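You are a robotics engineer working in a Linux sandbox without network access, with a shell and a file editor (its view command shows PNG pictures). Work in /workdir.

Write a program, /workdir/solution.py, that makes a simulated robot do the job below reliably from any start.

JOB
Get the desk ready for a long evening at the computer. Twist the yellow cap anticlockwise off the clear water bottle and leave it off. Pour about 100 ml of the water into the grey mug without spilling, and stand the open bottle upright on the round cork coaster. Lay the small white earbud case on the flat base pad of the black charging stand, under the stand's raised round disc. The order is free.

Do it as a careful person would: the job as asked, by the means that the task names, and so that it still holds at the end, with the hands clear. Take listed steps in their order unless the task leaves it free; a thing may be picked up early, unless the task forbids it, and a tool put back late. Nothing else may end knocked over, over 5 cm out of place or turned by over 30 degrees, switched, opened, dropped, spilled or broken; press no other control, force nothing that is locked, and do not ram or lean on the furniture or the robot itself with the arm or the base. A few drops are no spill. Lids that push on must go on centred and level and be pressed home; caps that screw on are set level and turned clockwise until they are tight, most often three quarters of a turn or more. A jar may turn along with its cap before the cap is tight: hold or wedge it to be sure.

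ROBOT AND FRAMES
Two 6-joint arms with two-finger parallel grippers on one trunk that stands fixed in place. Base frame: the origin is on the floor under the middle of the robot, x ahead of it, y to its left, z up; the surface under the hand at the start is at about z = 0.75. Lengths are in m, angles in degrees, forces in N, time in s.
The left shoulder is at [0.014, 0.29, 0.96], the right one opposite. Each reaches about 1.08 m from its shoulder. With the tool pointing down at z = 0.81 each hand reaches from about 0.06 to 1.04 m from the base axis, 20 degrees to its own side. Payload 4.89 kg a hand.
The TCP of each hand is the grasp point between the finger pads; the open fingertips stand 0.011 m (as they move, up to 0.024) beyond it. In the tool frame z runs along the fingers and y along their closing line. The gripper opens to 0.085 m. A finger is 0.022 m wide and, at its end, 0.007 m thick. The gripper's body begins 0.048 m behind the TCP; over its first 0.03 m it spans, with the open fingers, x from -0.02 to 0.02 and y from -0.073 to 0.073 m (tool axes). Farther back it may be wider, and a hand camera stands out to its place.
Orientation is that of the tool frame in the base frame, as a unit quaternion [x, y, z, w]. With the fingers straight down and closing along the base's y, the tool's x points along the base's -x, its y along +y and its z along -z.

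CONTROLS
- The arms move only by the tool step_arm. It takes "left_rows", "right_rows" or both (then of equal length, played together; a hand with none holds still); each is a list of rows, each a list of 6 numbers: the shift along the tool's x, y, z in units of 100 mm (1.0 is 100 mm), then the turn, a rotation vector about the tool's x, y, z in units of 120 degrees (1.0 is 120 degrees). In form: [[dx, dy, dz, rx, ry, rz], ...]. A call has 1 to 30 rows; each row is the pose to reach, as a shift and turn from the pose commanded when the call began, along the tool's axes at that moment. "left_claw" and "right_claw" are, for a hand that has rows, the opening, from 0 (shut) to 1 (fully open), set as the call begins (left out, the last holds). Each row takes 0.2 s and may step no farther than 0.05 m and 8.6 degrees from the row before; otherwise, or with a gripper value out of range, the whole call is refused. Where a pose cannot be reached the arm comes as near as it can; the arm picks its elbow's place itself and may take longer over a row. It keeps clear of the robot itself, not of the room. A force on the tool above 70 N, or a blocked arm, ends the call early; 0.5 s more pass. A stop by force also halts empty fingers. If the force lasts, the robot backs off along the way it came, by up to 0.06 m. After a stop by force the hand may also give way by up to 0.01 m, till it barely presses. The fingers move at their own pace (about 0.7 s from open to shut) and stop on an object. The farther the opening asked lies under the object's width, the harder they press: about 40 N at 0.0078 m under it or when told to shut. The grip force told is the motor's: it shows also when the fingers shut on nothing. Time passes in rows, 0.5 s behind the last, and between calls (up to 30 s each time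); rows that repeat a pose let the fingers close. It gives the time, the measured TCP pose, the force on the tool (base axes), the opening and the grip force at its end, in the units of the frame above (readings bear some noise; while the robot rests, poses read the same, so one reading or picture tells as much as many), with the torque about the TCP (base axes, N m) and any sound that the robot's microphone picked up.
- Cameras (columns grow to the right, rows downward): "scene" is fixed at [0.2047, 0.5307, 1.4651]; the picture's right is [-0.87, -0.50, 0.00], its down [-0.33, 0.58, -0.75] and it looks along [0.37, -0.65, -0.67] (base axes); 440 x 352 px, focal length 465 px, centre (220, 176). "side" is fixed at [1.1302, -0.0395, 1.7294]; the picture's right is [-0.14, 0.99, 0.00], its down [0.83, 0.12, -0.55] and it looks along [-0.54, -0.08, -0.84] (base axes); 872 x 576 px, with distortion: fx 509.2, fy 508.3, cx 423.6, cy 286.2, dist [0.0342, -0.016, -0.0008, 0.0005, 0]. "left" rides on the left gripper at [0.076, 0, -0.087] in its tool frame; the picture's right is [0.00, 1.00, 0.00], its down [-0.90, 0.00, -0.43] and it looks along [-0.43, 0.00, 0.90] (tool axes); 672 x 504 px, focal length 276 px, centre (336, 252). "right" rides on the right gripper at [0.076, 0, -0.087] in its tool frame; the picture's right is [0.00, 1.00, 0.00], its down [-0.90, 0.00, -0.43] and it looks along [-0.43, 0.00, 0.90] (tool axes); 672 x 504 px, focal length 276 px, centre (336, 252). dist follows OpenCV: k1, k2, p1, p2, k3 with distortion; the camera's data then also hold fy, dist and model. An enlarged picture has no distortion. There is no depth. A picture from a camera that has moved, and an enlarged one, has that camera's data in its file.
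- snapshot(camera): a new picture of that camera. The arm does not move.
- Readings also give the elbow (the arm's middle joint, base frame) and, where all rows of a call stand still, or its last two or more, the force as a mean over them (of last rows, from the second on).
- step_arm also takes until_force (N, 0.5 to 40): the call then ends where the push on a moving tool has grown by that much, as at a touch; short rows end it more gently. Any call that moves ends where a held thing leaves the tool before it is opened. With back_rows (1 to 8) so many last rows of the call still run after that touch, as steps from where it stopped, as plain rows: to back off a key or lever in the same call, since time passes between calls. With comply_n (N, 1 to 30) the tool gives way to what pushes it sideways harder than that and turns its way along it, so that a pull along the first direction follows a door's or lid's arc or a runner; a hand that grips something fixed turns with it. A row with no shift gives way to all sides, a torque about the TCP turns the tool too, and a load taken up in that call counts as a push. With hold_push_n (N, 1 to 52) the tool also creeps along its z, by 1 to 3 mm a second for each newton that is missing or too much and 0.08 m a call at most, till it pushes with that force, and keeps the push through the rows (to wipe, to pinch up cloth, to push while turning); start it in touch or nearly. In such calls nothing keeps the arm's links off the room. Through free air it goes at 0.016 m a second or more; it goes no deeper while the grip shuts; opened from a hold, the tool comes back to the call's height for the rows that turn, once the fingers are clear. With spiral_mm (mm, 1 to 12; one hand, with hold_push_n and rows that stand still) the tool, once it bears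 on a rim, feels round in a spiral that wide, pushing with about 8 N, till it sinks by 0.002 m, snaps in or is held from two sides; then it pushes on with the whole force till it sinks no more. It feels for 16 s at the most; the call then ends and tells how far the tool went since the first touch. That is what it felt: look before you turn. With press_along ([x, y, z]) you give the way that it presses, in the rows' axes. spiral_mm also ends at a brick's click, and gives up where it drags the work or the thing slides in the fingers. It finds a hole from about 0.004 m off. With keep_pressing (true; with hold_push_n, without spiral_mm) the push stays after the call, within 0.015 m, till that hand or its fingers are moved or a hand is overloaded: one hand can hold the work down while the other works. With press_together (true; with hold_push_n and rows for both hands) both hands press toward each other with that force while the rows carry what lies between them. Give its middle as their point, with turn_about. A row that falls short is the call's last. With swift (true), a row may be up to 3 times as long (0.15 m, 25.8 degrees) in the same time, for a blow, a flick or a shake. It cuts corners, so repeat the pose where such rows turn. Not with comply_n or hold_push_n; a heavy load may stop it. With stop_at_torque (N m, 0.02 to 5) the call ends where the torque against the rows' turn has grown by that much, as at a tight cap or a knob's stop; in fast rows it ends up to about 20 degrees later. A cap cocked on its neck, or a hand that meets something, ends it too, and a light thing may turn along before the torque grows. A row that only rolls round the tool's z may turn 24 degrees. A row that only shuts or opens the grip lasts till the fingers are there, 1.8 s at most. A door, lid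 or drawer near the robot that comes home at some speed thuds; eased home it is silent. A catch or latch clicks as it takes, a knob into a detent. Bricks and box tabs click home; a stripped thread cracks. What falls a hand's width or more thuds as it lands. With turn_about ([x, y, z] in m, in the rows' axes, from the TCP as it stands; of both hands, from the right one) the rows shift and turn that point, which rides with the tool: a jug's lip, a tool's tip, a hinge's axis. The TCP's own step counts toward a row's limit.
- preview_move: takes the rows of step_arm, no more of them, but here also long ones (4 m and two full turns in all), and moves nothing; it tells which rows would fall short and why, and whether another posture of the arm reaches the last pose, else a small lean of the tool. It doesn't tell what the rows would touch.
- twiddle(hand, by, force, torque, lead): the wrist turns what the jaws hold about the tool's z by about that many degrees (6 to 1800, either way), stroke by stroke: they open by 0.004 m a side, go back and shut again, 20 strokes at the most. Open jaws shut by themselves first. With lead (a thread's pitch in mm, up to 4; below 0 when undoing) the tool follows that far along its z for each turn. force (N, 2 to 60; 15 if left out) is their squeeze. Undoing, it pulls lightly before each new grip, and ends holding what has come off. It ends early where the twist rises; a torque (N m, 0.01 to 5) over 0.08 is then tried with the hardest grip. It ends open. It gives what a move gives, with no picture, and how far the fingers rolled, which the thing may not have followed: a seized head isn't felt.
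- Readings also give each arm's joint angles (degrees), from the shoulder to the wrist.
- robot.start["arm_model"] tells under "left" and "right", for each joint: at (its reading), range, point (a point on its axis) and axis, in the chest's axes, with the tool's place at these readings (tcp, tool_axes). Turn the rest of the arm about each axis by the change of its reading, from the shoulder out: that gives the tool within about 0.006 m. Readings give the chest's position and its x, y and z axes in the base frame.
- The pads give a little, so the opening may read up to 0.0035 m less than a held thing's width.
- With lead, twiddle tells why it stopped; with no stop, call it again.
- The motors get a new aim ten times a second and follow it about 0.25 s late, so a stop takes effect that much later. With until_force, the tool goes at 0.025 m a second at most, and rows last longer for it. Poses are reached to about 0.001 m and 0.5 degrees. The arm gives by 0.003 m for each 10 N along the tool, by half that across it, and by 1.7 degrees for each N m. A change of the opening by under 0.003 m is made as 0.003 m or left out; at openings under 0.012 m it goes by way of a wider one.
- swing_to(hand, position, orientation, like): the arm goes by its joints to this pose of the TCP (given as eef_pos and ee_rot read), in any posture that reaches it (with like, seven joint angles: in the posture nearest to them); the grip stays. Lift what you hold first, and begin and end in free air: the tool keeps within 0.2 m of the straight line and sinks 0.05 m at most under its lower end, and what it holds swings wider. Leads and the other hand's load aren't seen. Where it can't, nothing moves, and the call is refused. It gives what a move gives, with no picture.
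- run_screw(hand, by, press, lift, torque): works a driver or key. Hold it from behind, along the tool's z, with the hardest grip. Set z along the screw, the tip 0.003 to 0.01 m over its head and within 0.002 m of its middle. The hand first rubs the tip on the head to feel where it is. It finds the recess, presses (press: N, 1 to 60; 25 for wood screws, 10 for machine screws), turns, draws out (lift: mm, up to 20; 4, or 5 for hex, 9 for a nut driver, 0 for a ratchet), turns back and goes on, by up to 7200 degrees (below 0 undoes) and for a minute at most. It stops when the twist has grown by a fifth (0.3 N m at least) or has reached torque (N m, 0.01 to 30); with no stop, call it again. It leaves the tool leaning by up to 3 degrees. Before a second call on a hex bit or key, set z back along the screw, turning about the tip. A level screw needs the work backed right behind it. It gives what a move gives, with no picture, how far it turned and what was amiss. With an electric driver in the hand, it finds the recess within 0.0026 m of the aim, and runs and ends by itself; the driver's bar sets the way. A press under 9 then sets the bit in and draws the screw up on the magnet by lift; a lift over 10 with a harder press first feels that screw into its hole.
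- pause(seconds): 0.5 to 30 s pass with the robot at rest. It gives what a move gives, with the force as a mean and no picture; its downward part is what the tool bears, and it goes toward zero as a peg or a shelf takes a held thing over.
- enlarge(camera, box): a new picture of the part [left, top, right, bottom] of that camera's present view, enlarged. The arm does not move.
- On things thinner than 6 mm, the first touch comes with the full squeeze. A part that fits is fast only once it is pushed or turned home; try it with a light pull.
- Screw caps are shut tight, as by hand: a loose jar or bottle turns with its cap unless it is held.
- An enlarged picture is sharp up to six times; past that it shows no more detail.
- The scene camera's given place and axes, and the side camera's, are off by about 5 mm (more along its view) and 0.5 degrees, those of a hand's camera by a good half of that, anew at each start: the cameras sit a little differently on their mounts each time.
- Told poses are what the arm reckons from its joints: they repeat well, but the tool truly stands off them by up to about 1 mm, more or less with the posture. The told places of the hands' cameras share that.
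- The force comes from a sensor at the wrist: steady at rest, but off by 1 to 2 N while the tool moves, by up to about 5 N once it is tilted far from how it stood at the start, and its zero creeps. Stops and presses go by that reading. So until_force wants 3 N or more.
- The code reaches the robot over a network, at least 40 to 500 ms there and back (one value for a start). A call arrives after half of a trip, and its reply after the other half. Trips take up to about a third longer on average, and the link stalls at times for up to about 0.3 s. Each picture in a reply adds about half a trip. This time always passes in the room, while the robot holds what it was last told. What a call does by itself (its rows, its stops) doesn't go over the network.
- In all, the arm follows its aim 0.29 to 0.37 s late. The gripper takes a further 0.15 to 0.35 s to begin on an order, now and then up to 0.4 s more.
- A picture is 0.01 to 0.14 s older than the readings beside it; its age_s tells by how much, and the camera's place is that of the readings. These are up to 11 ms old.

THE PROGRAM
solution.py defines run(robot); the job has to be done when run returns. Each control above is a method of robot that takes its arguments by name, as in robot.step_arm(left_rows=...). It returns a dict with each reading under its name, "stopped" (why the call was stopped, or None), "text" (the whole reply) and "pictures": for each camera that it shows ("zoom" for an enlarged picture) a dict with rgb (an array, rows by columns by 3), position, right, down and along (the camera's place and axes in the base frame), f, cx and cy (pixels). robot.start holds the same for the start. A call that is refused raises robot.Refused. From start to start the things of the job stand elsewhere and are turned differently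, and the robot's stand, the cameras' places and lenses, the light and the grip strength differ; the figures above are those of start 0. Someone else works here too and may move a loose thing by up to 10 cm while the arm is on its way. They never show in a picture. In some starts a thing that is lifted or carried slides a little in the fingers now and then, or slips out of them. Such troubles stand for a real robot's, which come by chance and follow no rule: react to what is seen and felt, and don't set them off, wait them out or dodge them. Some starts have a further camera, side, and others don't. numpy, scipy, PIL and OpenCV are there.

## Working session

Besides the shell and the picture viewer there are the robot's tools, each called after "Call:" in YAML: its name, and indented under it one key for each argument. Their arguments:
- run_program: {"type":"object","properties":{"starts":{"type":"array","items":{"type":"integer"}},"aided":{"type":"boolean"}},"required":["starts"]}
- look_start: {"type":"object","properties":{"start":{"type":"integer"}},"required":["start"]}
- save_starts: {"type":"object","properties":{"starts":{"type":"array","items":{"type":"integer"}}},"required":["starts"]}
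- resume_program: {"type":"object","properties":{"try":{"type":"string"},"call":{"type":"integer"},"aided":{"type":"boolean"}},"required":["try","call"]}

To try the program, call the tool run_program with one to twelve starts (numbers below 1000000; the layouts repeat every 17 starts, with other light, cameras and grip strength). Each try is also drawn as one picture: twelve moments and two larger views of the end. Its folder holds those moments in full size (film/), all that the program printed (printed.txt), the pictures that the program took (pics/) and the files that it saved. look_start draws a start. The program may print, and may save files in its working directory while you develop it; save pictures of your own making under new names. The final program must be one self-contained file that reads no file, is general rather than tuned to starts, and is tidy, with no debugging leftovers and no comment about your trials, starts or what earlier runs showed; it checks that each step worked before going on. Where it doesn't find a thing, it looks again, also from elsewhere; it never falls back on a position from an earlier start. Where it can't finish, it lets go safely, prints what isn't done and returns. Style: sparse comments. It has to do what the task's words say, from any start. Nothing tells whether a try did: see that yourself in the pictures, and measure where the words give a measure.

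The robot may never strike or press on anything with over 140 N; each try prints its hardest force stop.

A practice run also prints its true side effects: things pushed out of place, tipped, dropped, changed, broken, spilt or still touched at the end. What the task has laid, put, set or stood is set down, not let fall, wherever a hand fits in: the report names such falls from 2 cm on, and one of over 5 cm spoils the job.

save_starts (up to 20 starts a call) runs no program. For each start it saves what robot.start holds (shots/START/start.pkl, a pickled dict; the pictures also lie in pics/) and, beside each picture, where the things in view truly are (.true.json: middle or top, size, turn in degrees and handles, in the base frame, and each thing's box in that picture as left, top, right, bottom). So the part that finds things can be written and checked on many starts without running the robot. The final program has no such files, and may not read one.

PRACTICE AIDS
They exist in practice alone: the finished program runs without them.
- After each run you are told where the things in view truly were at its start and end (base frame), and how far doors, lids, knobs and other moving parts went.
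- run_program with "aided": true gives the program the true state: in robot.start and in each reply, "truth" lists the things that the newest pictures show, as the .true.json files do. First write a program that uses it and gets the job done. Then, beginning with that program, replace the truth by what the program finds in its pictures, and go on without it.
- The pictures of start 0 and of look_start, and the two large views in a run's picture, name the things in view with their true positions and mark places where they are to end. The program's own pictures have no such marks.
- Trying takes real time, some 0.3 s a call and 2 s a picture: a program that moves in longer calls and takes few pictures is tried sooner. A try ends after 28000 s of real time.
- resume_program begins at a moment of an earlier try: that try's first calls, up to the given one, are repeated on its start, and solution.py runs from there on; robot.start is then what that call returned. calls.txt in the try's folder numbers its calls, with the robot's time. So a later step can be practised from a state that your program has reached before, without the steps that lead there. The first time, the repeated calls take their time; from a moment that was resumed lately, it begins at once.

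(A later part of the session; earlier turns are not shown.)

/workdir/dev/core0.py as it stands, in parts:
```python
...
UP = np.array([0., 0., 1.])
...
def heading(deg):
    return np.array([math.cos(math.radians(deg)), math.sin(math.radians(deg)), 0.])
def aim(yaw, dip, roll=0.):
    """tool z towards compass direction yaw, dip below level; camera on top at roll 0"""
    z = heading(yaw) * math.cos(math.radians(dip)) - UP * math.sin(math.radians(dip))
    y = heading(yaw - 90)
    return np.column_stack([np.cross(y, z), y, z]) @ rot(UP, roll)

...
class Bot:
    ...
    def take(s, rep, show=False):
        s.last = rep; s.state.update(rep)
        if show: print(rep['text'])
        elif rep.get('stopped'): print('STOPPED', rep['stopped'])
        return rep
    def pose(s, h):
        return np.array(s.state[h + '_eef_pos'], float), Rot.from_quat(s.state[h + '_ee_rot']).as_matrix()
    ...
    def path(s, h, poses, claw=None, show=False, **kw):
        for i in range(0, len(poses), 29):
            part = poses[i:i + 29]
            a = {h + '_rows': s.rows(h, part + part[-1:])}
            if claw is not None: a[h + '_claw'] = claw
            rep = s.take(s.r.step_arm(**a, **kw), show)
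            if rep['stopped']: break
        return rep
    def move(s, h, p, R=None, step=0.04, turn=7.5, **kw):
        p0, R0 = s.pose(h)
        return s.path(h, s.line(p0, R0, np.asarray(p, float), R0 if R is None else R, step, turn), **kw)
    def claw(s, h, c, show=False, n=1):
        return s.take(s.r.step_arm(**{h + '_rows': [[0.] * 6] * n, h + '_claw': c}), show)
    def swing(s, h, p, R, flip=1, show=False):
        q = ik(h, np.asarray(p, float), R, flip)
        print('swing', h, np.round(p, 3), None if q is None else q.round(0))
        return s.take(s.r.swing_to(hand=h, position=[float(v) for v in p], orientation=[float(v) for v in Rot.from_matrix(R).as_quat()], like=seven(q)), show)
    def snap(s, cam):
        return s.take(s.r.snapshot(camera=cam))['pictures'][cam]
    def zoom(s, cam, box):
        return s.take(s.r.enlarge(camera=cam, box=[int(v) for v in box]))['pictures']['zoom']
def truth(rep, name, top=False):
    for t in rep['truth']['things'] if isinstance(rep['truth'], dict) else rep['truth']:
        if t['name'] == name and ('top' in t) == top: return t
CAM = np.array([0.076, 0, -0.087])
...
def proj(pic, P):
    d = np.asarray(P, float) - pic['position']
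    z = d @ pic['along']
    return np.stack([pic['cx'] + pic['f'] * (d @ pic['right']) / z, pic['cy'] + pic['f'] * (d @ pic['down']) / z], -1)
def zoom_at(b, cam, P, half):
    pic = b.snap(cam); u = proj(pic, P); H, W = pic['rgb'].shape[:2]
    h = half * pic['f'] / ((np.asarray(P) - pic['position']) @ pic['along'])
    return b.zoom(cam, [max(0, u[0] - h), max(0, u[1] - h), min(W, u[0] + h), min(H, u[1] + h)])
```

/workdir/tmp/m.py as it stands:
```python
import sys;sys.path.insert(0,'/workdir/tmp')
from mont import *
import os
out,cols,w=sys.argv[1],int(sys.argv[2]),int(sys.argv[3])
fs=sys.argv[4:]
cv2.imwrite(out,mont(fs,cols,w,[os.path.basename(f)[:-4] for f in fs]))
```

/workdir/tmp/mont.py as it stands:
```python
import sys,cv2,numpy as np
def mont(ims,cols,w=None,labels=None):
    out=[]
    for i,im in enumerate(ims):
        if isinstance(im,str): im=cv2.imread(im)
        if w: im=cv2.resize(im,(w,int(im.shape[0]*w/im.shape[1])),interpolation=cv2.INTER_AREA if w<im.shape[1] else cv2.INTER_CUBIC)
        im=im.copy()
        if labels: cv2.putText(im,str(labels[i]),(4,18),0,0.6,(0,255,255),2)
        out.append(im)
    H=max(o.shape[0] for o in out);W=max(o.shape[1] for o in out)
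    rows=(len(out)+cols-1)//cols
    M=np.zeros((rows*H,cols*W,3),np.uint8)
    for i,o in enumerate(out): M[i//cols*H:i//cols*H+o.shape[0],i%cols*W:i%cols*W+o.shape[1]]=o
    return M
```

View /workdir/tmp/a.png

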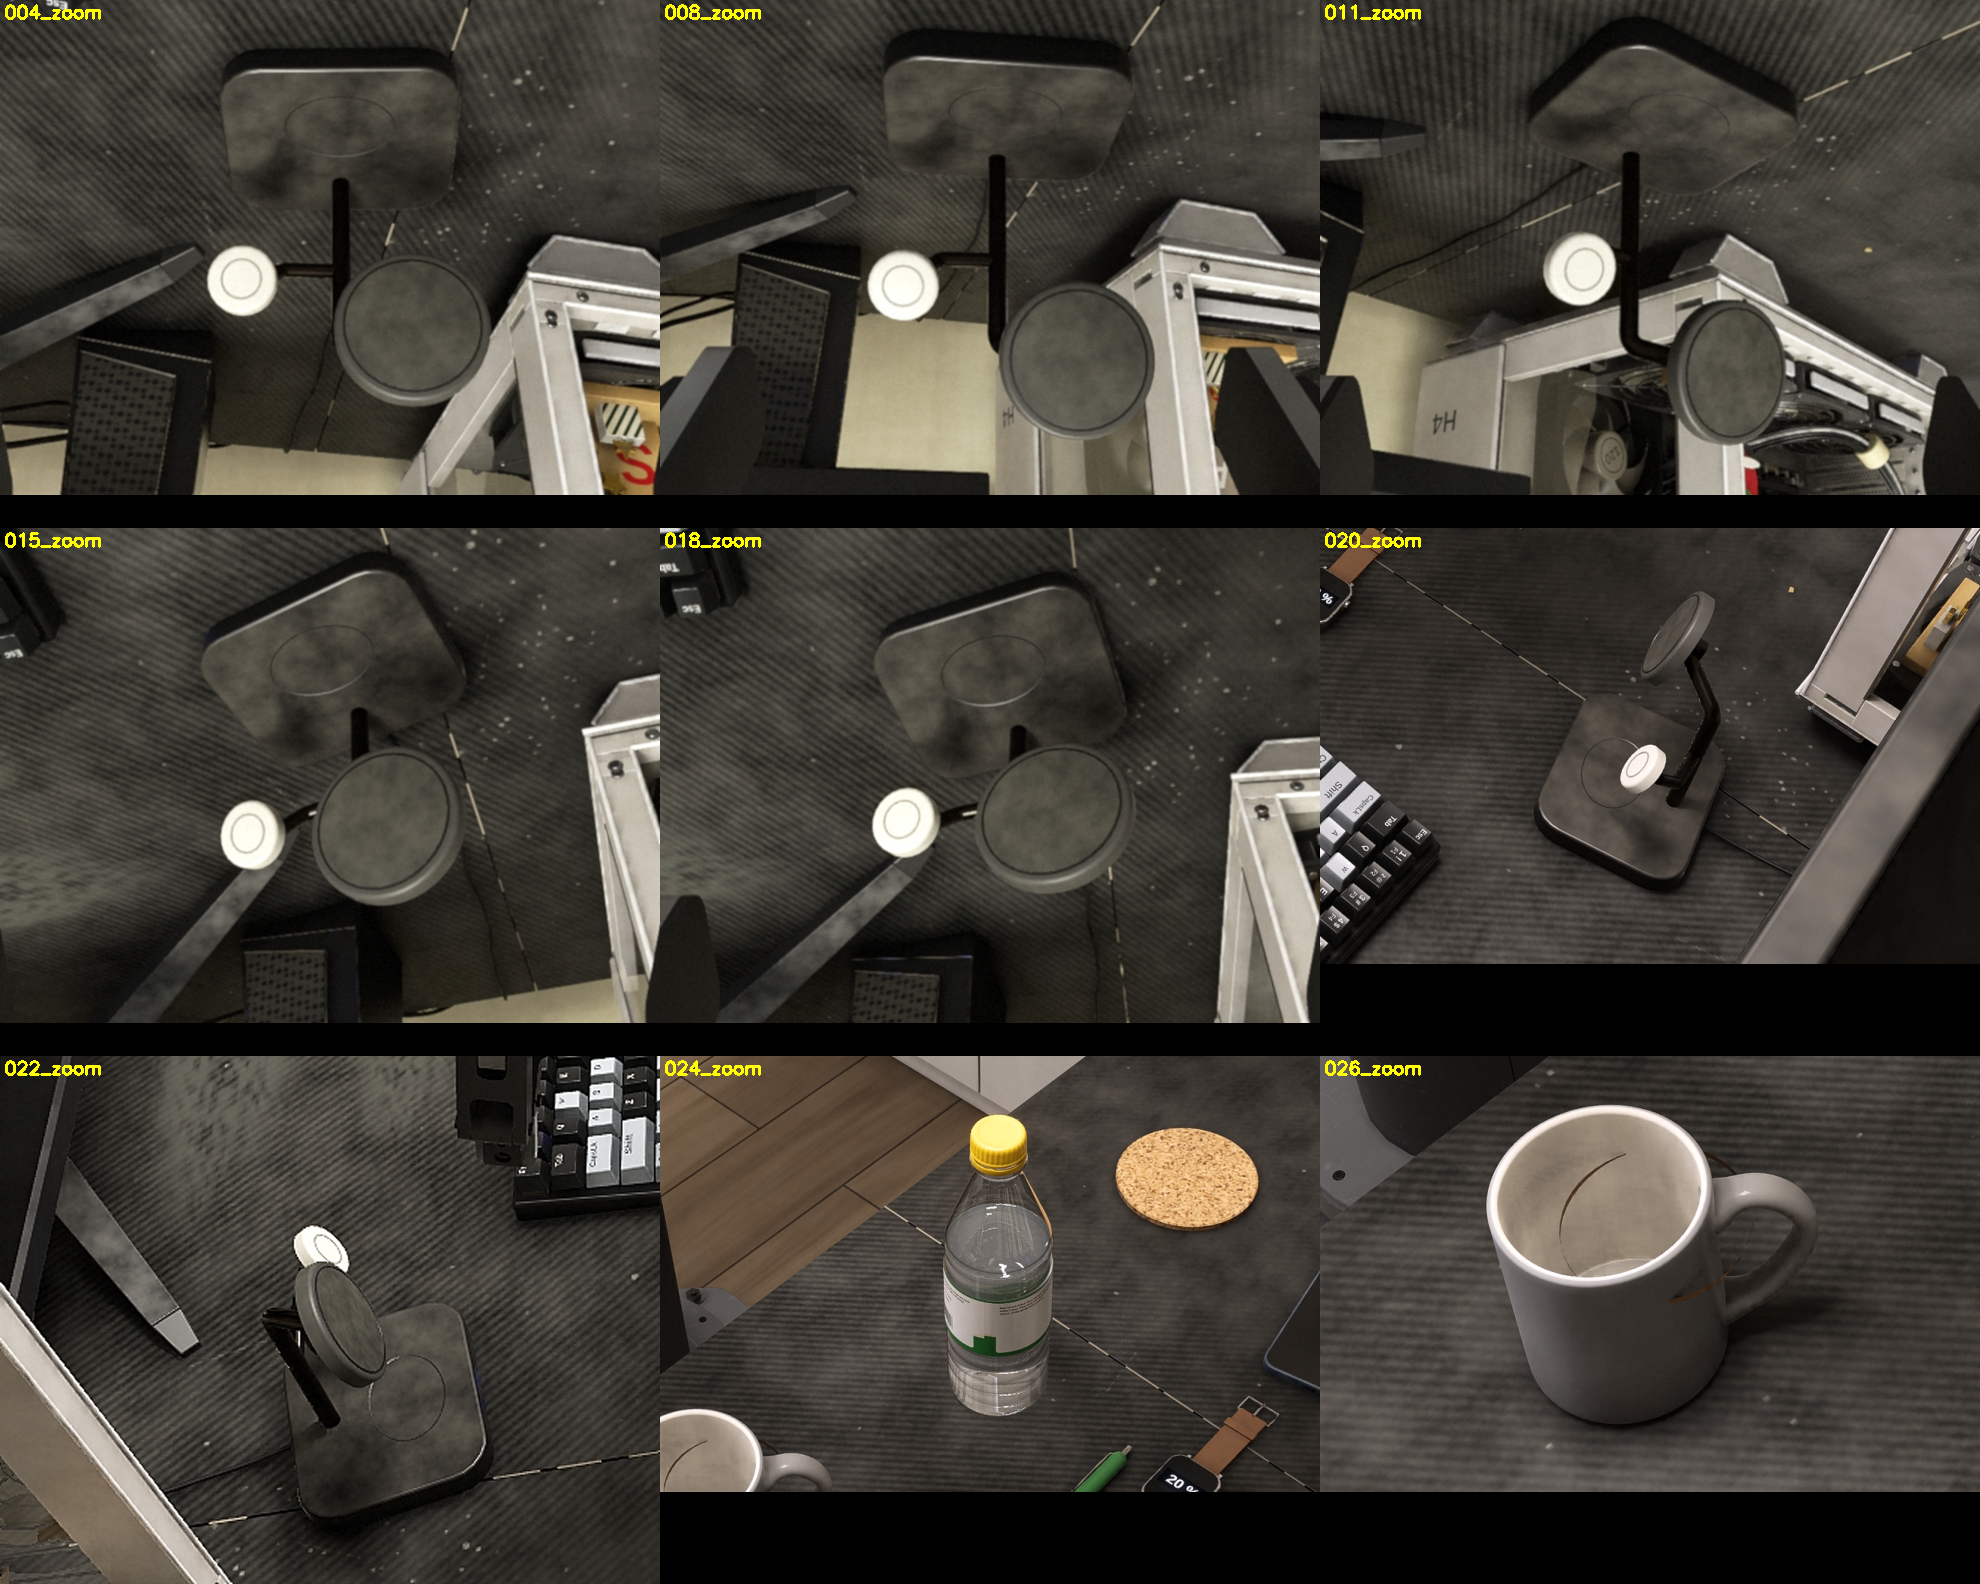

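```bash
cd /workdir/dev && cat > e2.py <<'E'
def brief(b, h):
    s = b.state
    print(' ', s['time_s'], h, s[h + '_eef_pos'], 'F', s[h + '_contact_force'], s.get(h + '_mean force'), 'M', s[h + '_moment'], 'w', s[h + '_width'], 'g', s[h + '_grip_force'], s[h + '_joint angles'])
def run(robot):
    b = Bot(robot)
    B = np.array(truth(robot.start, 'water bottle')['centre']); B[2] = 0.75
    m = truth(robot.start, 'mug')
    M = np.array(m['handles'][0]) - 0.0535 * heading(m['yaw']); M[2] = 0.845
    M = np.array(m['centre']); M[2] = 0.845
    yaw = -30; R = aim(yaw, 0); G = B + [0, 0, 0.085]
    pre = G - 0.10 * R[:, 2]
    b.swing('left', pre + [0, 0, 0.25], R, -1, show=True)
    zoom_at(b, 'side', pre + [0, 0, 0.25] - 0.08 * R[:, 2], 0.13)
    zoom_at(b, 'scene', pre + [0, 0, 0.25] - 0.08 * R[:, 2], 0.13)
    b.move('left', pre); brief(b, 'left')
    b.snap('left')
    b.move('left', G, step=0.02); brief(b, 'left')
    b.snap('left')
    b.claw('left', 0.058 / 0.085, show=True)
    b.snap('left')
    Rr = aim(0, 90, 180)
    b.move('right', B + [0, 0, 0.33], Rr); b.snap('right')
    zoom_at(b, 'side', B + [0, 0, 0.40], 0.13)
    b.move('right', B + [0, 0, 0.227], Rr, claw=0.6, step=0.02); brief(b, 'right')
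    b.snap('right')
    zoom_at(b, 'side', B + [0, 0, 0.22], 0.08)
    rep = b.take(robot.twiddle(hand='right', by=-900, force=30, torque=2, lead=-3), True)
    print([t for t in rep['truth'] if t['name'] in ('lid', 'water bottle')])
    zoom_at(b, 'side', B + [0, 0, 0.22], 0.08)
    p, _ = b.pose('right')
    b.move('right', p + [0, 0, 0.04], step=0.01, show=True)
    zoom_at(b, 'side', B + [0, 0, 0.22], 0.08)
    b.snap('right'); b.snap('left')
E
cat core0.py e2.py > ../solution.py
```

```text
(no output)
```

Call:
run_program:
  starts: [1]
  aided: true

```text
start 1: the program ran to its end; ended at 46 s after 27 calls; force stops 0; side effects: water is still touched; water/cap is still touched; picture: runs/003_start1/film.png
truly, at the start (base frame, m): water bottle middle [0.634, -0.092, 0.856], turned -153.0 degrees; mug middle [0.612, -0.293, 0.797], turned 54.0 degrees; coaster top [0.611, 0.133, 0.756], turned -152.0 degrees; earbud case middle [0.608, -0.451, 0.758], turned 18.0 degrees; charging stand base pad top [0.997, -0.074, 0.767], turned -79.0 degrees; lid middle [0.634, -0.092, 0.96], turned -153.0 degrees; earbud case lid middle [0.608, -0.451, 0.771], turned to -0.0 degrees (shut 0.0, open 105.0); coaster middle [0.611, 0.133, 0.753], turned -152.0 degrees; blue phone middle [0.772, 0.105, 0.754], turned 11.0 degrees; red usb stick middle [0.765, -0.376, 0.754], turned 45.0 degrees; buckle watch strap middle [0.773, -0.032, 0.752], turned to 0.9 degrees (shut -20.0, open 75.0)
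truly, at the end (base frame, m): water bottle middle [0.635, -0.092, 0.856], turned -152.0 degrees; mug middle [0.612, -0.293, 0.797], turned 54.0 degrees; coaster top [0.611, 0.133, 0.756], turned -152.0 degrees; earbud case middle [0.608, -0.451, 0.758], turned 18.0 degrees; charging stand base pad top [0.997, -0.074, 0.767], turned -79.0 degrees; lid middle [0.635, -0.092, 1.008], turned -163.0 degrees; pen middle [0.733, -0.15, 0.755], turned -88.0 degrees; smart watch middle [0.775, -0.085, 0.755], turned 2.0 degrees; buckle watch strap middle [0.773, -0.032, 0.752], turned to 0.9 degrees (shut -20.0, open 75.0); long watch strap middle [0.777, -0.15, 0.752], turned to 0.8 degrees (shut -20.0, open 75.0); coaster middle [0.611, 0.133, 0.753], turned -152.0 degrees; blue phone middle [0.772, 0.105, 0.754], turned 11.0 degrees; control key middle [0.859, -0.198, 0.776], slid to -0.0 (shut 0.0, open 0.004); system key middle [0.858, -0.222, 0.776], slid to -0.0 (shut 0.0, open 0.004); shift key middle [0.877, -0.208, 0.776], slid to -0.0 (shut 0.0, open 0.004); alt key middle [0.857, -0.245, 0.776], slid to -0.0 (shut 0.0, open 0.004)
truly, parts that move: earbud case lid turns from 0 (shut) to 105 (open) degrees: -0 at the start, -0 to -0 on the way, -0 at the end; buckle watch strap turns from -20 (shut) to 75 (open) degrees: 0.9 at the start, 0.9 to 0.9 on the way, 0.9 at the end; long watch strap turns from -20 (shut) to 75 (open) degrees: 0.8 at the start, 0.8 to 0.8 on the way, 0.8 at the end; control key slides from 0 (shut) to 4 (open) mm: -0 at the start, -0 to -0 on the way, -0 at the end; system key slides from 0 (shut) to 4 (open) mm: -0 at the start, -0 to -0 on the way, -0 at the end; shift key slides from 0 (shut) to 4 (open) mm: -0 at the start, -0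 to -0 on the way, -0 at the end; alt key slides from 0 (shut) to 4 (open) mm: -0 at the start, -0 to -0 on the way, -0 at the end
9, -0.3967, 1.1195]
right_ee_rot: [0.0, 1.0, -0.001, 0.001]
right_contact_force: [0.1, 0.2, 0.5]
right_mean force: [-0.03, 0.26, 0.22]
right_moment: [-0.03, 0.02, 0.0]
right_width: 0.085
right_grip_force: 0.1
right_joint angles: [-14.3, -8.5, 0.0, 101.3, 92.9, 90.1, -14.3]
right_elbow: [0.0012, -0.3979, 1.38]
left joints allow a turn about the tool's z of: [170.0, -170.0]
chest position: [0.0, 0.0001, 0.9601]
chest axes: [[1.0, 0.0, 0.0], [0.0, 1.0, 0.0], [0.0, 0.0, 1.0]]
  17.7 right [0.6341, -0.0919, 0.9771] F [-0.4, 0.0, 0.4] [-0.03, 0.26, 0.22] M [0.0, -0.04, 0.02] w 0.0511 g 0.1 [17.9, 24.5, 0.0, 84.5, 109.1, 89.7, 17.9]
time_s: 42.6
left_eef_pos: [0.635, -0.0921, 0.8345]
left_ee_rot: [0.683, -0.184, 0.682, 0.183]
left_contact_force: [-1.7, 4.6, -2.1]
left_moment: [-0.13, -0.22, -0.48]
left_width: 0.0608
left_grip_force: 21.0
left_joint angles: [32.4, 44.9, 0.0, 101.3, 56.1, -92.3, -0.1]
left_elbow: [0.3101, 0.253, 1.2608]
right_eef_pos: [0.6354, -0.0921, 0.9858]
right_ee_rot: [0.996, -0.091, -0.001, -0.001]
right_contact_force: [-0.2, 0.1, 0.0]
right_moment: [0.01, -0.02, 0.01]
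right_width: 0.0312
right_grip_force: 42.7
right_joint angles: [18.0, 24.4, 0.0, 83.3, 107.7, 89.9, -151.6]
right_elbow: [0.2251, -0.359, 1.3471]
chest position: [0.0, 0.0001, 0.9601]
chest axes: [[1.0, 0.0, 0.0], [0.0, 1.0, 0.0], [0.0, 0.0, 1.0]]
fingers rolled: -350.0
strokes: 3
stopped: it has come off its thread and is still held
[{'name': 'water bottle', 'centre': [0.635, -0.092, 0.856], 'size': [0.064, 0.064, 0.213], 'yaw': -152.0, 'tilt': 0, 'foot_top_z': [0.75, 0.963]}, {'name': 'lid', 'centre': [0.635, -0.092, 0.968], 'size': [0.032, 0.032, 0.013], 'yaw': -163.0, 'tilt': 1, 'foot_top_z': [0.961, 0.975]}]
time_s: 45.0
left_eef_pos: [0.635, -0.0921, 0.8345]
left_ee_rot: [0.683, -0.185, 0.682, 0.184]
left_contact_force: [-1.7, 4.4, -2.1]
left_moment: [-0.14, -0.22, -0.43]
left_width: 0.0608
left_grip_force: 21.0
left_joint angles: [32.4, 44.9, 0.0, 101.3, 56.1, -92.3, -0.1]
left_elbow: [0.3101, 0.253, 1.2608]
right_eef_pos: [0.6355, -0.0917, 1.0262]
right_ee_rot: [0.996, -0.091, -0.001, -0.001]
right_contact_force: [-0.3, 0.1, -0.7]
right_moment: [0.0, -0.04, 0.01]
right_width: 0.0312
right_grip_force: 42.9
right_joint angles: [18.0, 22.9, 0.0, 79.3, 102.2, 89.9, -151.6]
right_elbow: [0.2151, -0.362, 1.351]
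right joints allow a turn about the tool's z of: [320.0, -20.0]
chest position: [0.0, 0.0001, 0.9601]
chest axes: [[1.0, 0.0, 0.0], [0.0, 1.0, 0.0], [0.0, 0.0, 1.0]]
```

```bash
cd /workdir; R=runs/003_start1; cat $R/calls.txt | tr '\n' ';'; grep -E "^  |swing" $R/printed.txt; python3 tmp/m.py tmp/a.png 3 660 $(ls $R/pics/*.png | grep -v -E "000_|side|scene")
```

```text
1 4.5 s swing_to;2 4.6 s snapshot;3 4.8 s enlarge;4 5.0 s snapshot;5 5.2 s enlarge;6 7.7 s step_arm;7 7.8 s snapshot;8 10.0 s step_arm;9 10.1 s snapshot;10 12.0 s step_arm;11 12.1 s snapshot;12 14.9 s step_arm;13 15.0 s snapshot;14 15.2 s snapshot;15 15.4 s enlarge;16 17.7 s step_arm;17 17.8 s snapshot;18 18.0 s snapshot;19 18.2 s enlarge;20 42.6 s twiddle;21 42.7 s snapshot;22 42.9 s enlarge;23 45.0 s step_arm;24 45.1 s snapshot;25 45.3 s enlarge;26 45.5 s snapshot;27 45.7 s snapshot;swing left [ 0.547 -0.042  1.085] [ 33.  11. 109.  29. -93.  -0.]
  7.7 left [0.5455, -0.0424, 0.8356] F [-0.7, 3.8, -1.9] None M [-0.11, -0.21, -0.44] w 0.085 g 0.0 [33.2, 38.0, 0.0, 118.6, 66.8, -93.2, -0.3]
  10.0 left [0.6341, -0.0921, 0.8342] F [-1.4, 3.8, -2.3] None M [-0.16, -0.27, -0.39] w 0.085 g 0.0 [32.4, 44.9, 0.0, 101.4, 56.2, -92.4, -0.1]
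  17.7 right [0.6341, -0.0919, 0.9771] F [-0.4, 0.0, 0.4] [-0.03, 0.26, 0.22] M [0.0, -0.04, 0.02] w 0.0511 g 0.1 [17.9, 24.5, 0.0, 84.5, 109.1, 89.7, 17.9]
```

View /workdir/tmp/a.png

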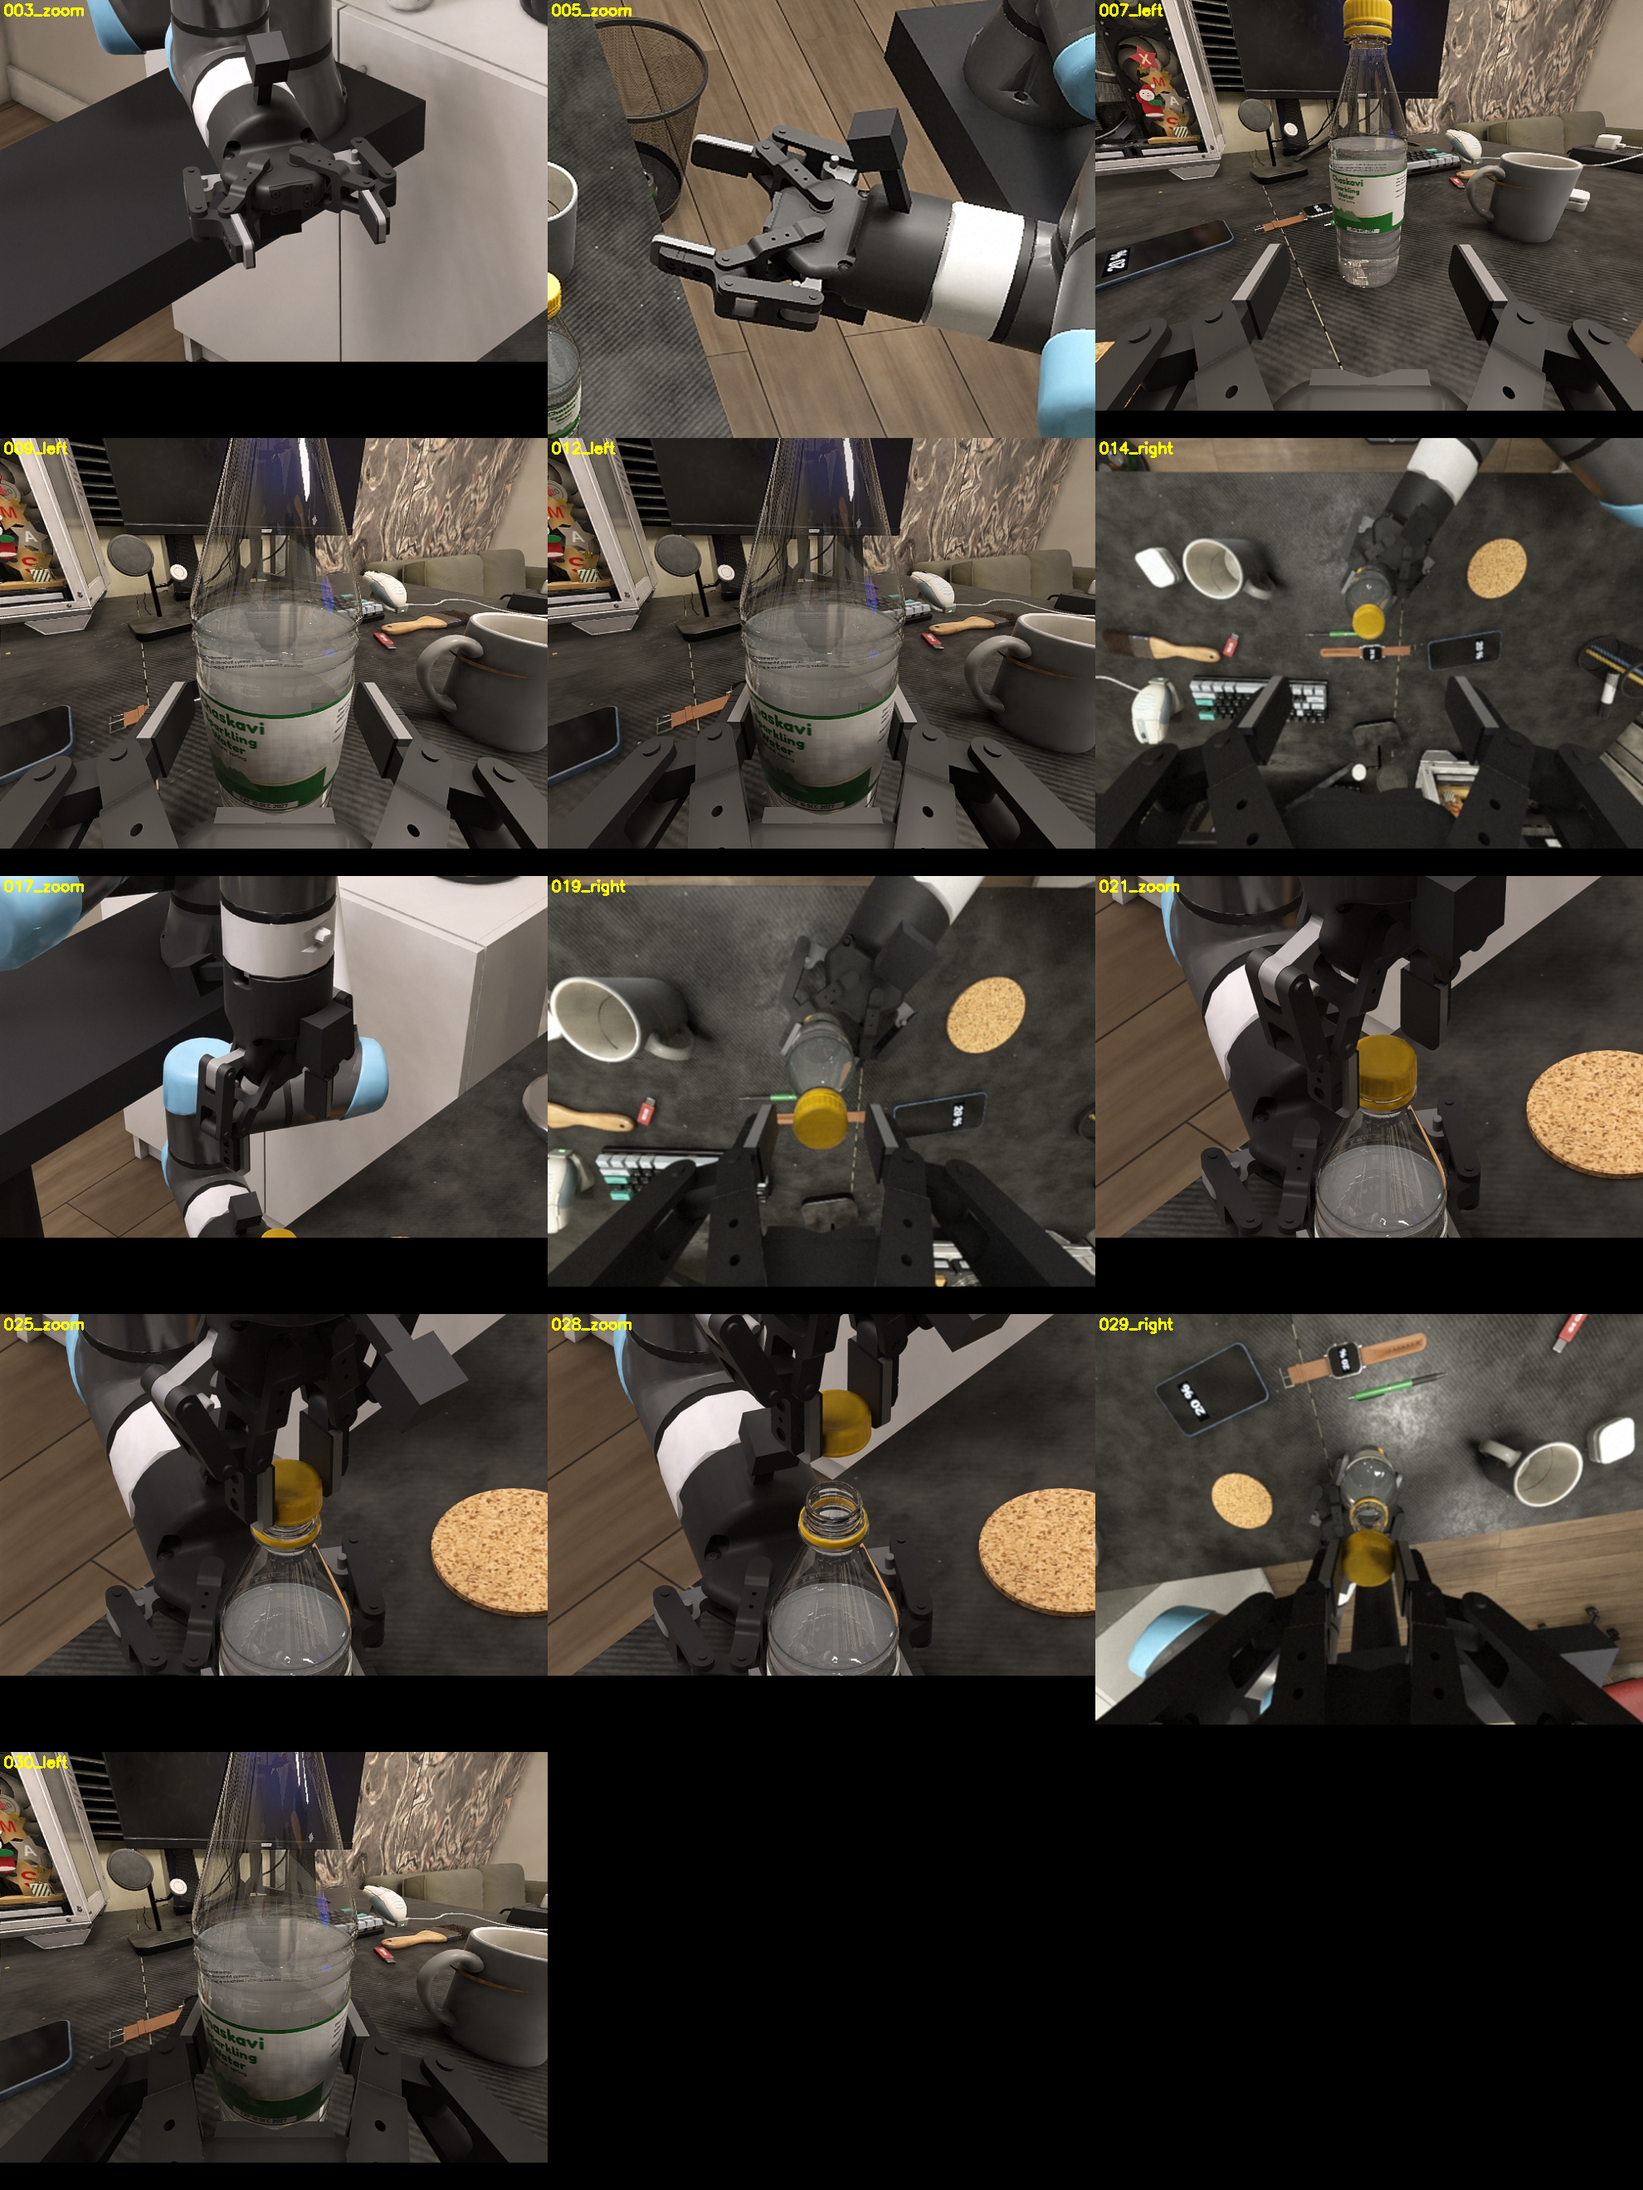

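```bash
cd /workdir/dev && cat >> core0.py <<'E'
def brief(b, h):
    s = b.state
    print(' ', s['time_s'], h, s[h + '_eef_pos'], 'F', s[h + '_contact_force'], s.get(h + '_mean force'), 'M', s[h + '_moment'], 'w', s[h + '_width'], 'g', s[h + '_grip_force'], s[h + '_joint angles'])
def zoom_quick(b, cam, P, half):
    p, R = b.pose(cam)
    pic = dict(position=p + R @ CAM, right=R[:, 1], down=R @ [-0.9017, 0, -0.4323], along=R @ [-0.4323, 0, 0.9017], f=275.8, cx=336, cy=252)
    u = proj(pic, P); h = half * pic['f'] / ((np.asarray(P) - pic['position']) @ pic['along'])
    return b.zoom(cam, [max(0, u[0] - h * 4 / 3), max(0, u[1] - h), min(672, u[0] + h * 4 / 3), min(504, u[1] + h)])
def pour_pose(M, yaw, th, side=1, top=0.128):
    R = aim(yaw, 0, side * th); d = side * heading(yaw - 90); t = math.radians(th)
    a = R[:, 0]; n = d * math.cos(t) - UP * math.sin(t)
    h = np.interp(th, [0, 30, 45, 60, 70, 80, 90], [0.15, 0.10, 0.07, 0.048, 0.036, 0.028, 0.024])
    back = np.interp(th, [0, 45, 60, 90], [0.07, 0.025, 0.012, 0.012])
    lip = M - back * d + h * UP
    return lip - 0.012 * n - top * a, R
E
cat > e3.py <<'E'
def run(robot):
    b = Bot(robot)
    b.take(robot.pause(seconds=0.5))
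    M = np.array([0.612, -0.293, 0.845])
    spot = np.array([0.52, -0.46, 0.75])
    b.move('right', spot + [0, 0, 0.28], aim(0, 90, 180))
    b.move('right', spot + [0, 0, 0.035])
    b.move('right', spot + [0, 0, 0.015], step=0.005, until_force=3, show=True)
    b.claw('right', 0.6); b.move('right', spot + [0, 0, 0.3]); b.claw('right', 1)
    b.claw('left', 0.0); brief(b, 'left')
    b.take(robot.pause(seconds=2)); brief(b, 'left')
    p, R = b.pose('left')
    b.move('left', p + [0, 0, 0.09], step=0.02)
    for i in range(3):
        b.take(robot.pause(seconds=2)); brief(b, 'left')
    b.snap('left')
    yaw = -20; d = heading(yaw - 90)
    eye = M + 0.10 * d + [0, 0, 0.22]
    R = aim(yaw + 90, 91, 180)
    b.move('right', eye - R @ CAM, R); brief(b, 'right')
    b.snap('right'); zoom_quick(b, 'right', M - [0, 0, 0.02], 0.065)
    b.move('left', *pour_pose(M, yaw, 0), step=0.025)
    b.path('left', [pour_pose(M, yaw, t) for t in np.arange(4, 61, 4)])
    last = 60
    for th in (60, 66, 70, 72, 74, 76, 78, 80, 82):
        b.path('left', [pour_pose(M, yaw, t) for t in np.arange(last, th + .1, 1)]); last = th
        zoom_quick(b, 'right', M - [0, 0, 0.02], 0.065)
        rep = b.take(robot.pause(seconds=3)); print(th); brief(b, 'left')
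        print('sound' in rep['text'] and rep['text'][-200:])
        zoom_quick(b, 'right', M - [0, 0, 0.02], 0.065)
    b.snap('left')
    print([t for t in b.last['truth'] if t['name'] in ('mug', 'water bottle')])
    b.path('left', [pour_pose(M, yaw, t) for t in np.arange(78, -1, -6)])
    b.take(robot.pause(seconds=2)); brief(b, 'left')
    b.snap('left'); zoom_quick(b, 'right', M - [0, 0, 0.02], 0.065)
E
cat core0.py e3.py > ../solution.py
```

```text
(no output)
```

Call:
resume_program:
  try: "003_start1"
  call: 23
  aided: true

```text
start 1: the program ran to its end; ended at 143 s after 60 calls; force stops 0; side effects: water is still touched; picture: runs/004_start1/film.png
truly, at the start (base frame, m): water bottle middle [0.634, -0.092, 0.856], turned -153.0 degrees; mug middle [0.612, -0.293, 0.797], turned 54.0 degrees; coaster top [0.611, 0.133, 0.756], turned -152.0 degrees; earbud case middle [0.608, -0.451, 0.758], turned 18.0 degrees; charging stand base pad top [0.997, -0.074, 0.767], turned -79.0 degrees; lid middle [0.634, -0.092, 0.96], turned -153.0 degrees; earbud case lid middle [0.608, -0.451, 0.771], turned to -0.0 degrees (shut 0.0, open 105.0); coaster middle [0.611, 0.133, 0.753], turned -152.0 degrees; blue phone middle [0.772, 0.105, 0.754], turned 11.0 degrees; red usb stick middle [0.765, -0.376, 0.754], turned 45.0 degrees; buckle watch strap middle [0.773, -0.032, 0.752], turned to 0.9 degrees (shut -20.0, open 75.0)
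truly, at the end (base frame, m): water bottle middle [0.64, -0.216, 0.889], turned -142.0 degrees; mug middle [0.612, -0.294, 0.797], turned 52.0 degrees; coaster top [0.611, 0.133, 0.756], turned -152.0 degrees; earbud case middle [0.608, -0.451, 0.758], turned 18.0 degrees; charging stand base pad top [0.997, -0.074, 0.767], turned -79.0 degrees; pen middle [0.733, -0.15, 0.755], turned -88.0 degrees; long watch strap middle [0.777, -0.15, 0.752], turned to 0.8 degrees (shut -20.0, open 75.0); smart watch middle [0.775, -0.085, 0.755], turned 2.0 degrees; red usb stick middle [0.765, -0.376, 0.754], turned 45.0 degrees; system key middle [0.858, -0.222, 0.776], slid to -0.0 (shut 0.0, open 0.004); alt key middle [0.857, -0.245, 0.776], slid to -0.0 (shut 0.0, open 0.004); control key middle [0.859, -0.198, 0.776], slid to -0.0 (shut 0.0, open 0.004); earbud case lid middle [0.608, -0.451, 0.771], turned to -0.0 degrees (shut 0.0, open 105.0); space bar middle [0.854, -0.317, 0.776], slid to -0.0 (shut 0.0, open 0.004); letter z key middle [0.876, -0.239, 0.776], slid to -0.0 (shut 0.0, open 0.004); shift key middle [0.877, -0.208, 0.776], slid to -0.0 (shut 0.0, open 0.004)
truly, parts that move: earbud case lid turns from 0 (shut) to 105 (open) degrees: -0 at the start, -0 to -0 on the way, -0 at the end; buckle watch strap turns from -20 (shut) to 75 (open) degrees: 0.9 at the start, 0.9 to 0.9 on the way, 0.9 at the end; long watch strap turns from -20 (shut) to 75 (open) degrees: 0.8 at the start, 0.8 to 0.8 on the way, 0.8 at the end; control key slides from 0 (shut) to 4 (open) mm: -0 at the start, -0 to -0 on the way, -0 at the end; system key slides from 0 (shut) to 4 (open) mm: -0 at the start, -0 to -0 on the way, -0 at the end; shift key slides from 0 (shut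) to 4 (open) mm: -0 at the start, -0 to -0 on the way, -0 at the end; alt key slides from 0 (shut) to 4 (open) mm: -0 at the start, -0 to -0 on the way, -0 at the end; letter z key slides from 0 (shut) to 4 (open) mm: -0 at the start, -0 to -0 on the way, -0 at the end
.6342, -0.0919, 0.9244] F [-0.8, 3.9, -5.9] [-0.92, 3.96, -6.02] M [-0.12, -0.24, -0.48] w 0.0601 g 37.3 [32.4, 35.2, 0.0, 100.8, 45.9, -92.3, -0.1]
  74.9 left [0.6342, -0.0919, 0.9244] F [-1.0, 3.8, -6.1] [-0.89, 3.95, -6.01] M [-0.13, -0.26, -0.44] w 0.0601 g 37.9 [32.4, 35.2, 0.0, 100.8, 45.9, -92.3, -0.1]
  78.1 right [0.6036, -0.317, 0.9764] F [0.0, -0.2, 0.0] [0.1, 0.2, -0.49] M [0.04, 0.0, 0.01] w 0.085 g 0.0 [-2.7, 11.0, 0.0, 102.8, 113.4, 91.3, -72.7]
60
  89.5 left [0.6562, -0.1724, 0.8393] F [-1.8, 3.6, -5.7] [-1.83, 3.56, -5.61] M [-0.1, -0.22, -0.44] w 0.0601 g 37.7 [41.7, 52.6, 0.0, 82.7, 45.3, -111.3, -60.1]
False
66
  95.9 left [0.6571, -0.1669, 0.8445] F [-1.3, 4.0, -5.7] [-1.43, 4.08, -5.59] M [-0.11, -0.22, -0.53] w 0.0601 g 38.0 [41.4, 51.8, 0.0, 83.2, 44.9, -111.6, -66.0]
False
70
  101.9 left [0.6585, -0.1643, 0.8486] F [-1.6, 3.9, -5.7] [-1.58, 3.79, -5.55] M [-0.1, -0.22, -0.5] w 0.0601 g 38.0 [41.2, 51.4, 0.0, 83.6, 45.1, -111.3, -70.1]
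False
72
  107.5 left [0.6598, -0.1644, 0.8518] F [-1.7, 3.6, -5.7] [-1.69, 3.58, -5.58] M [-0.11, -0.21, -0.45] w 0.0601 g 38.7 [40.9, 51.0, 0.0, 83.5, 44.3, -110.6, -72.1]
False
74
  113.1 left [0.6589, -0.1631, 0.8539] F [-1.7, 4.2, -5.6] [-1.67, 4.27, -5.69] M [-0.09, -0.2, -0.53] w 0.0601 g 37.7 [41.1, 50.9, 0.0, 83.8, 44.9, -111.3, -74.1]
False
76
  118.7 left [0.6592, -0.1622, 0.857] F [-1.7, 4.1, -6.2] [-1.52, 4.15, -5.91] M [-0.12, -0.28, -0.52] w 0.0601 g 38.8 [40.8, 50.3, 0.0, 84.0, 44.2, -110.7, -75.8]
False
78
  124.2 left [0.6604, -0.1611, 0.8596] F [-1.6, 3.9, -5.7] [-1.62, 3.88, -5.65] M [-0.1, -0.24, -0.49] w 0.0601 g 38.0 [40.7, 50.1, 0.0, 84.0, 44.1, -110.5, -77.8]
False
80
  129.8 left [0.6597, -0.1617, 0.8623] F [-1.8, 4.0, -5.6] [-1.72, 4.06, -5.63] M [-0.09, -0.23, -0.5] w 0.0601 g 38.3 [41.0, 50.0, 0.0, 83.8, 43.9, -111.2, -80.2]
False
82
  135.4 left [0.66, -0.1607, 0.8668] F [-1.8, 3.9, -5.6] [-1.76, 3.95, -5.59] M [-0.1, -0.26, -0.5] w 0.0601 g 38.4 [40.7, 49.4, 0.0, 84.2, 43.7, -110.5, -82.1]
False
[{'name': 'water bottle', 'centre': [0.653, -0.181, 0.87], 'size': [0.064, 0.064, 0.213], 'yaw': 172.0, 'tilt': 82, 'foot_top_z': [0.812, 0.928]}, {'name': 'mug', 'centre': [0.612, -0.294, 0.797], 'size': [0.116, 0.078, 0.095], 'yaw': 53.0, 'tilt': 0, 'foot_top_z': [0.75, 0.845], 'handles': [[0.644, -0.251, 0.805]]}]
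  142.2 left [0.6399, -0.2164, 0.867] F [-1.8, 4.6, -5.4] [-1.79, 4.47, -5.46] M [-0.04, -0.25, -0.53] w 0.0601 g 37.3 [45.7, 53.0, 0.0, 76.4, 39.3, -115.7, 0.1]
```

```bash
cd /workdir; R=runs/004_start1; grep -E "^  |swing|stopp|STOP" $R/printed.txt | head -8; grep -A3 -B3 -i touch $R/printed.txt|head; python3 tmp/m.py tmp/a.png 5 390 $(ls $R/pics/*.png | grep -v -E "000_|side|scene")
```

```text
stopped in row 4 (right hand): the force on the tool changed by as much as was asked; the commanded pose now lies on the row's line, as far along as the tool got
  62.4 left [0.6348, -0.092, 0.8344] F [-2.0, 4.5, -2.2] [-1.78, 4.32, -2.02] M [-0.14, -0.25, -0.44] w 0.0601 g 38.2 [32.4, 44.9, 0.0, 101.3, 56.1, -92.3, -0.1]
  65.0 left [0.6348, -0.092, 0.8344] F [-1.9, 4.4, -2.0] [-1.92, 4.46, -2.05] M [-0.12, -0.24, -0.42] w 0.0601 g 38.4 [32.4, 44.9, 0.0, 101.3, 56.1, -92.3, -0.1]
  69.6 left [0.6342, -0.0919, 0.9244] F [-1.0, 3.9, -6.1] [-0.92, 3.95, -6.03] M [-0.14, -0.26, -0.45] w 0.0601 g 37.5 [32.4, 35.2, 0.0, 100.8, 45.9, -92.3, -0.1]
  72.3 left [0.6342, -0.0919, 0.9244] F [-0.8, 3.9, -5.9] [-0.92, 3.96, -6.02] M [-0.12, -0.24, -0.48] w 0.0601 g 37.3 [32.4, 35.2, 0.0, 100.8, 45.9, -92.3, -0.1]
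  74.9 left [0.6342, -0.0919, 0.9244] F [-1.0, 3.8, -6.1] [-0.89, 3.95, -6.01] M [-0.13, -0.26, -0.44] w 0.0601 g 37.9 [32.4, 35.2, 0.0, 100.8, 45.9, -92.3, -0.1]
  78.1 right [0.6036, -0.317, 0.9764] F [0.0, -0.2, 0.0] [0.1, 0.2, -0.49] M [0.04, 0.0, 0.01] w 0.085 g 0.0 [-2.7, 11.0, 0.0, 102.8, 113.4, 91.3, -72.7]
  89.5 left [0.6562, -0.1724, 0.8393] F [-1.8, 3.6, -5.7] [-1.83, 3.56, -5.61] M [-0.1, -0.22, -0.44] w 0.0601 g 37.7 [41.7, 52.6, 0.0, 82.7, 45.3, -111.3, -60.1]
```

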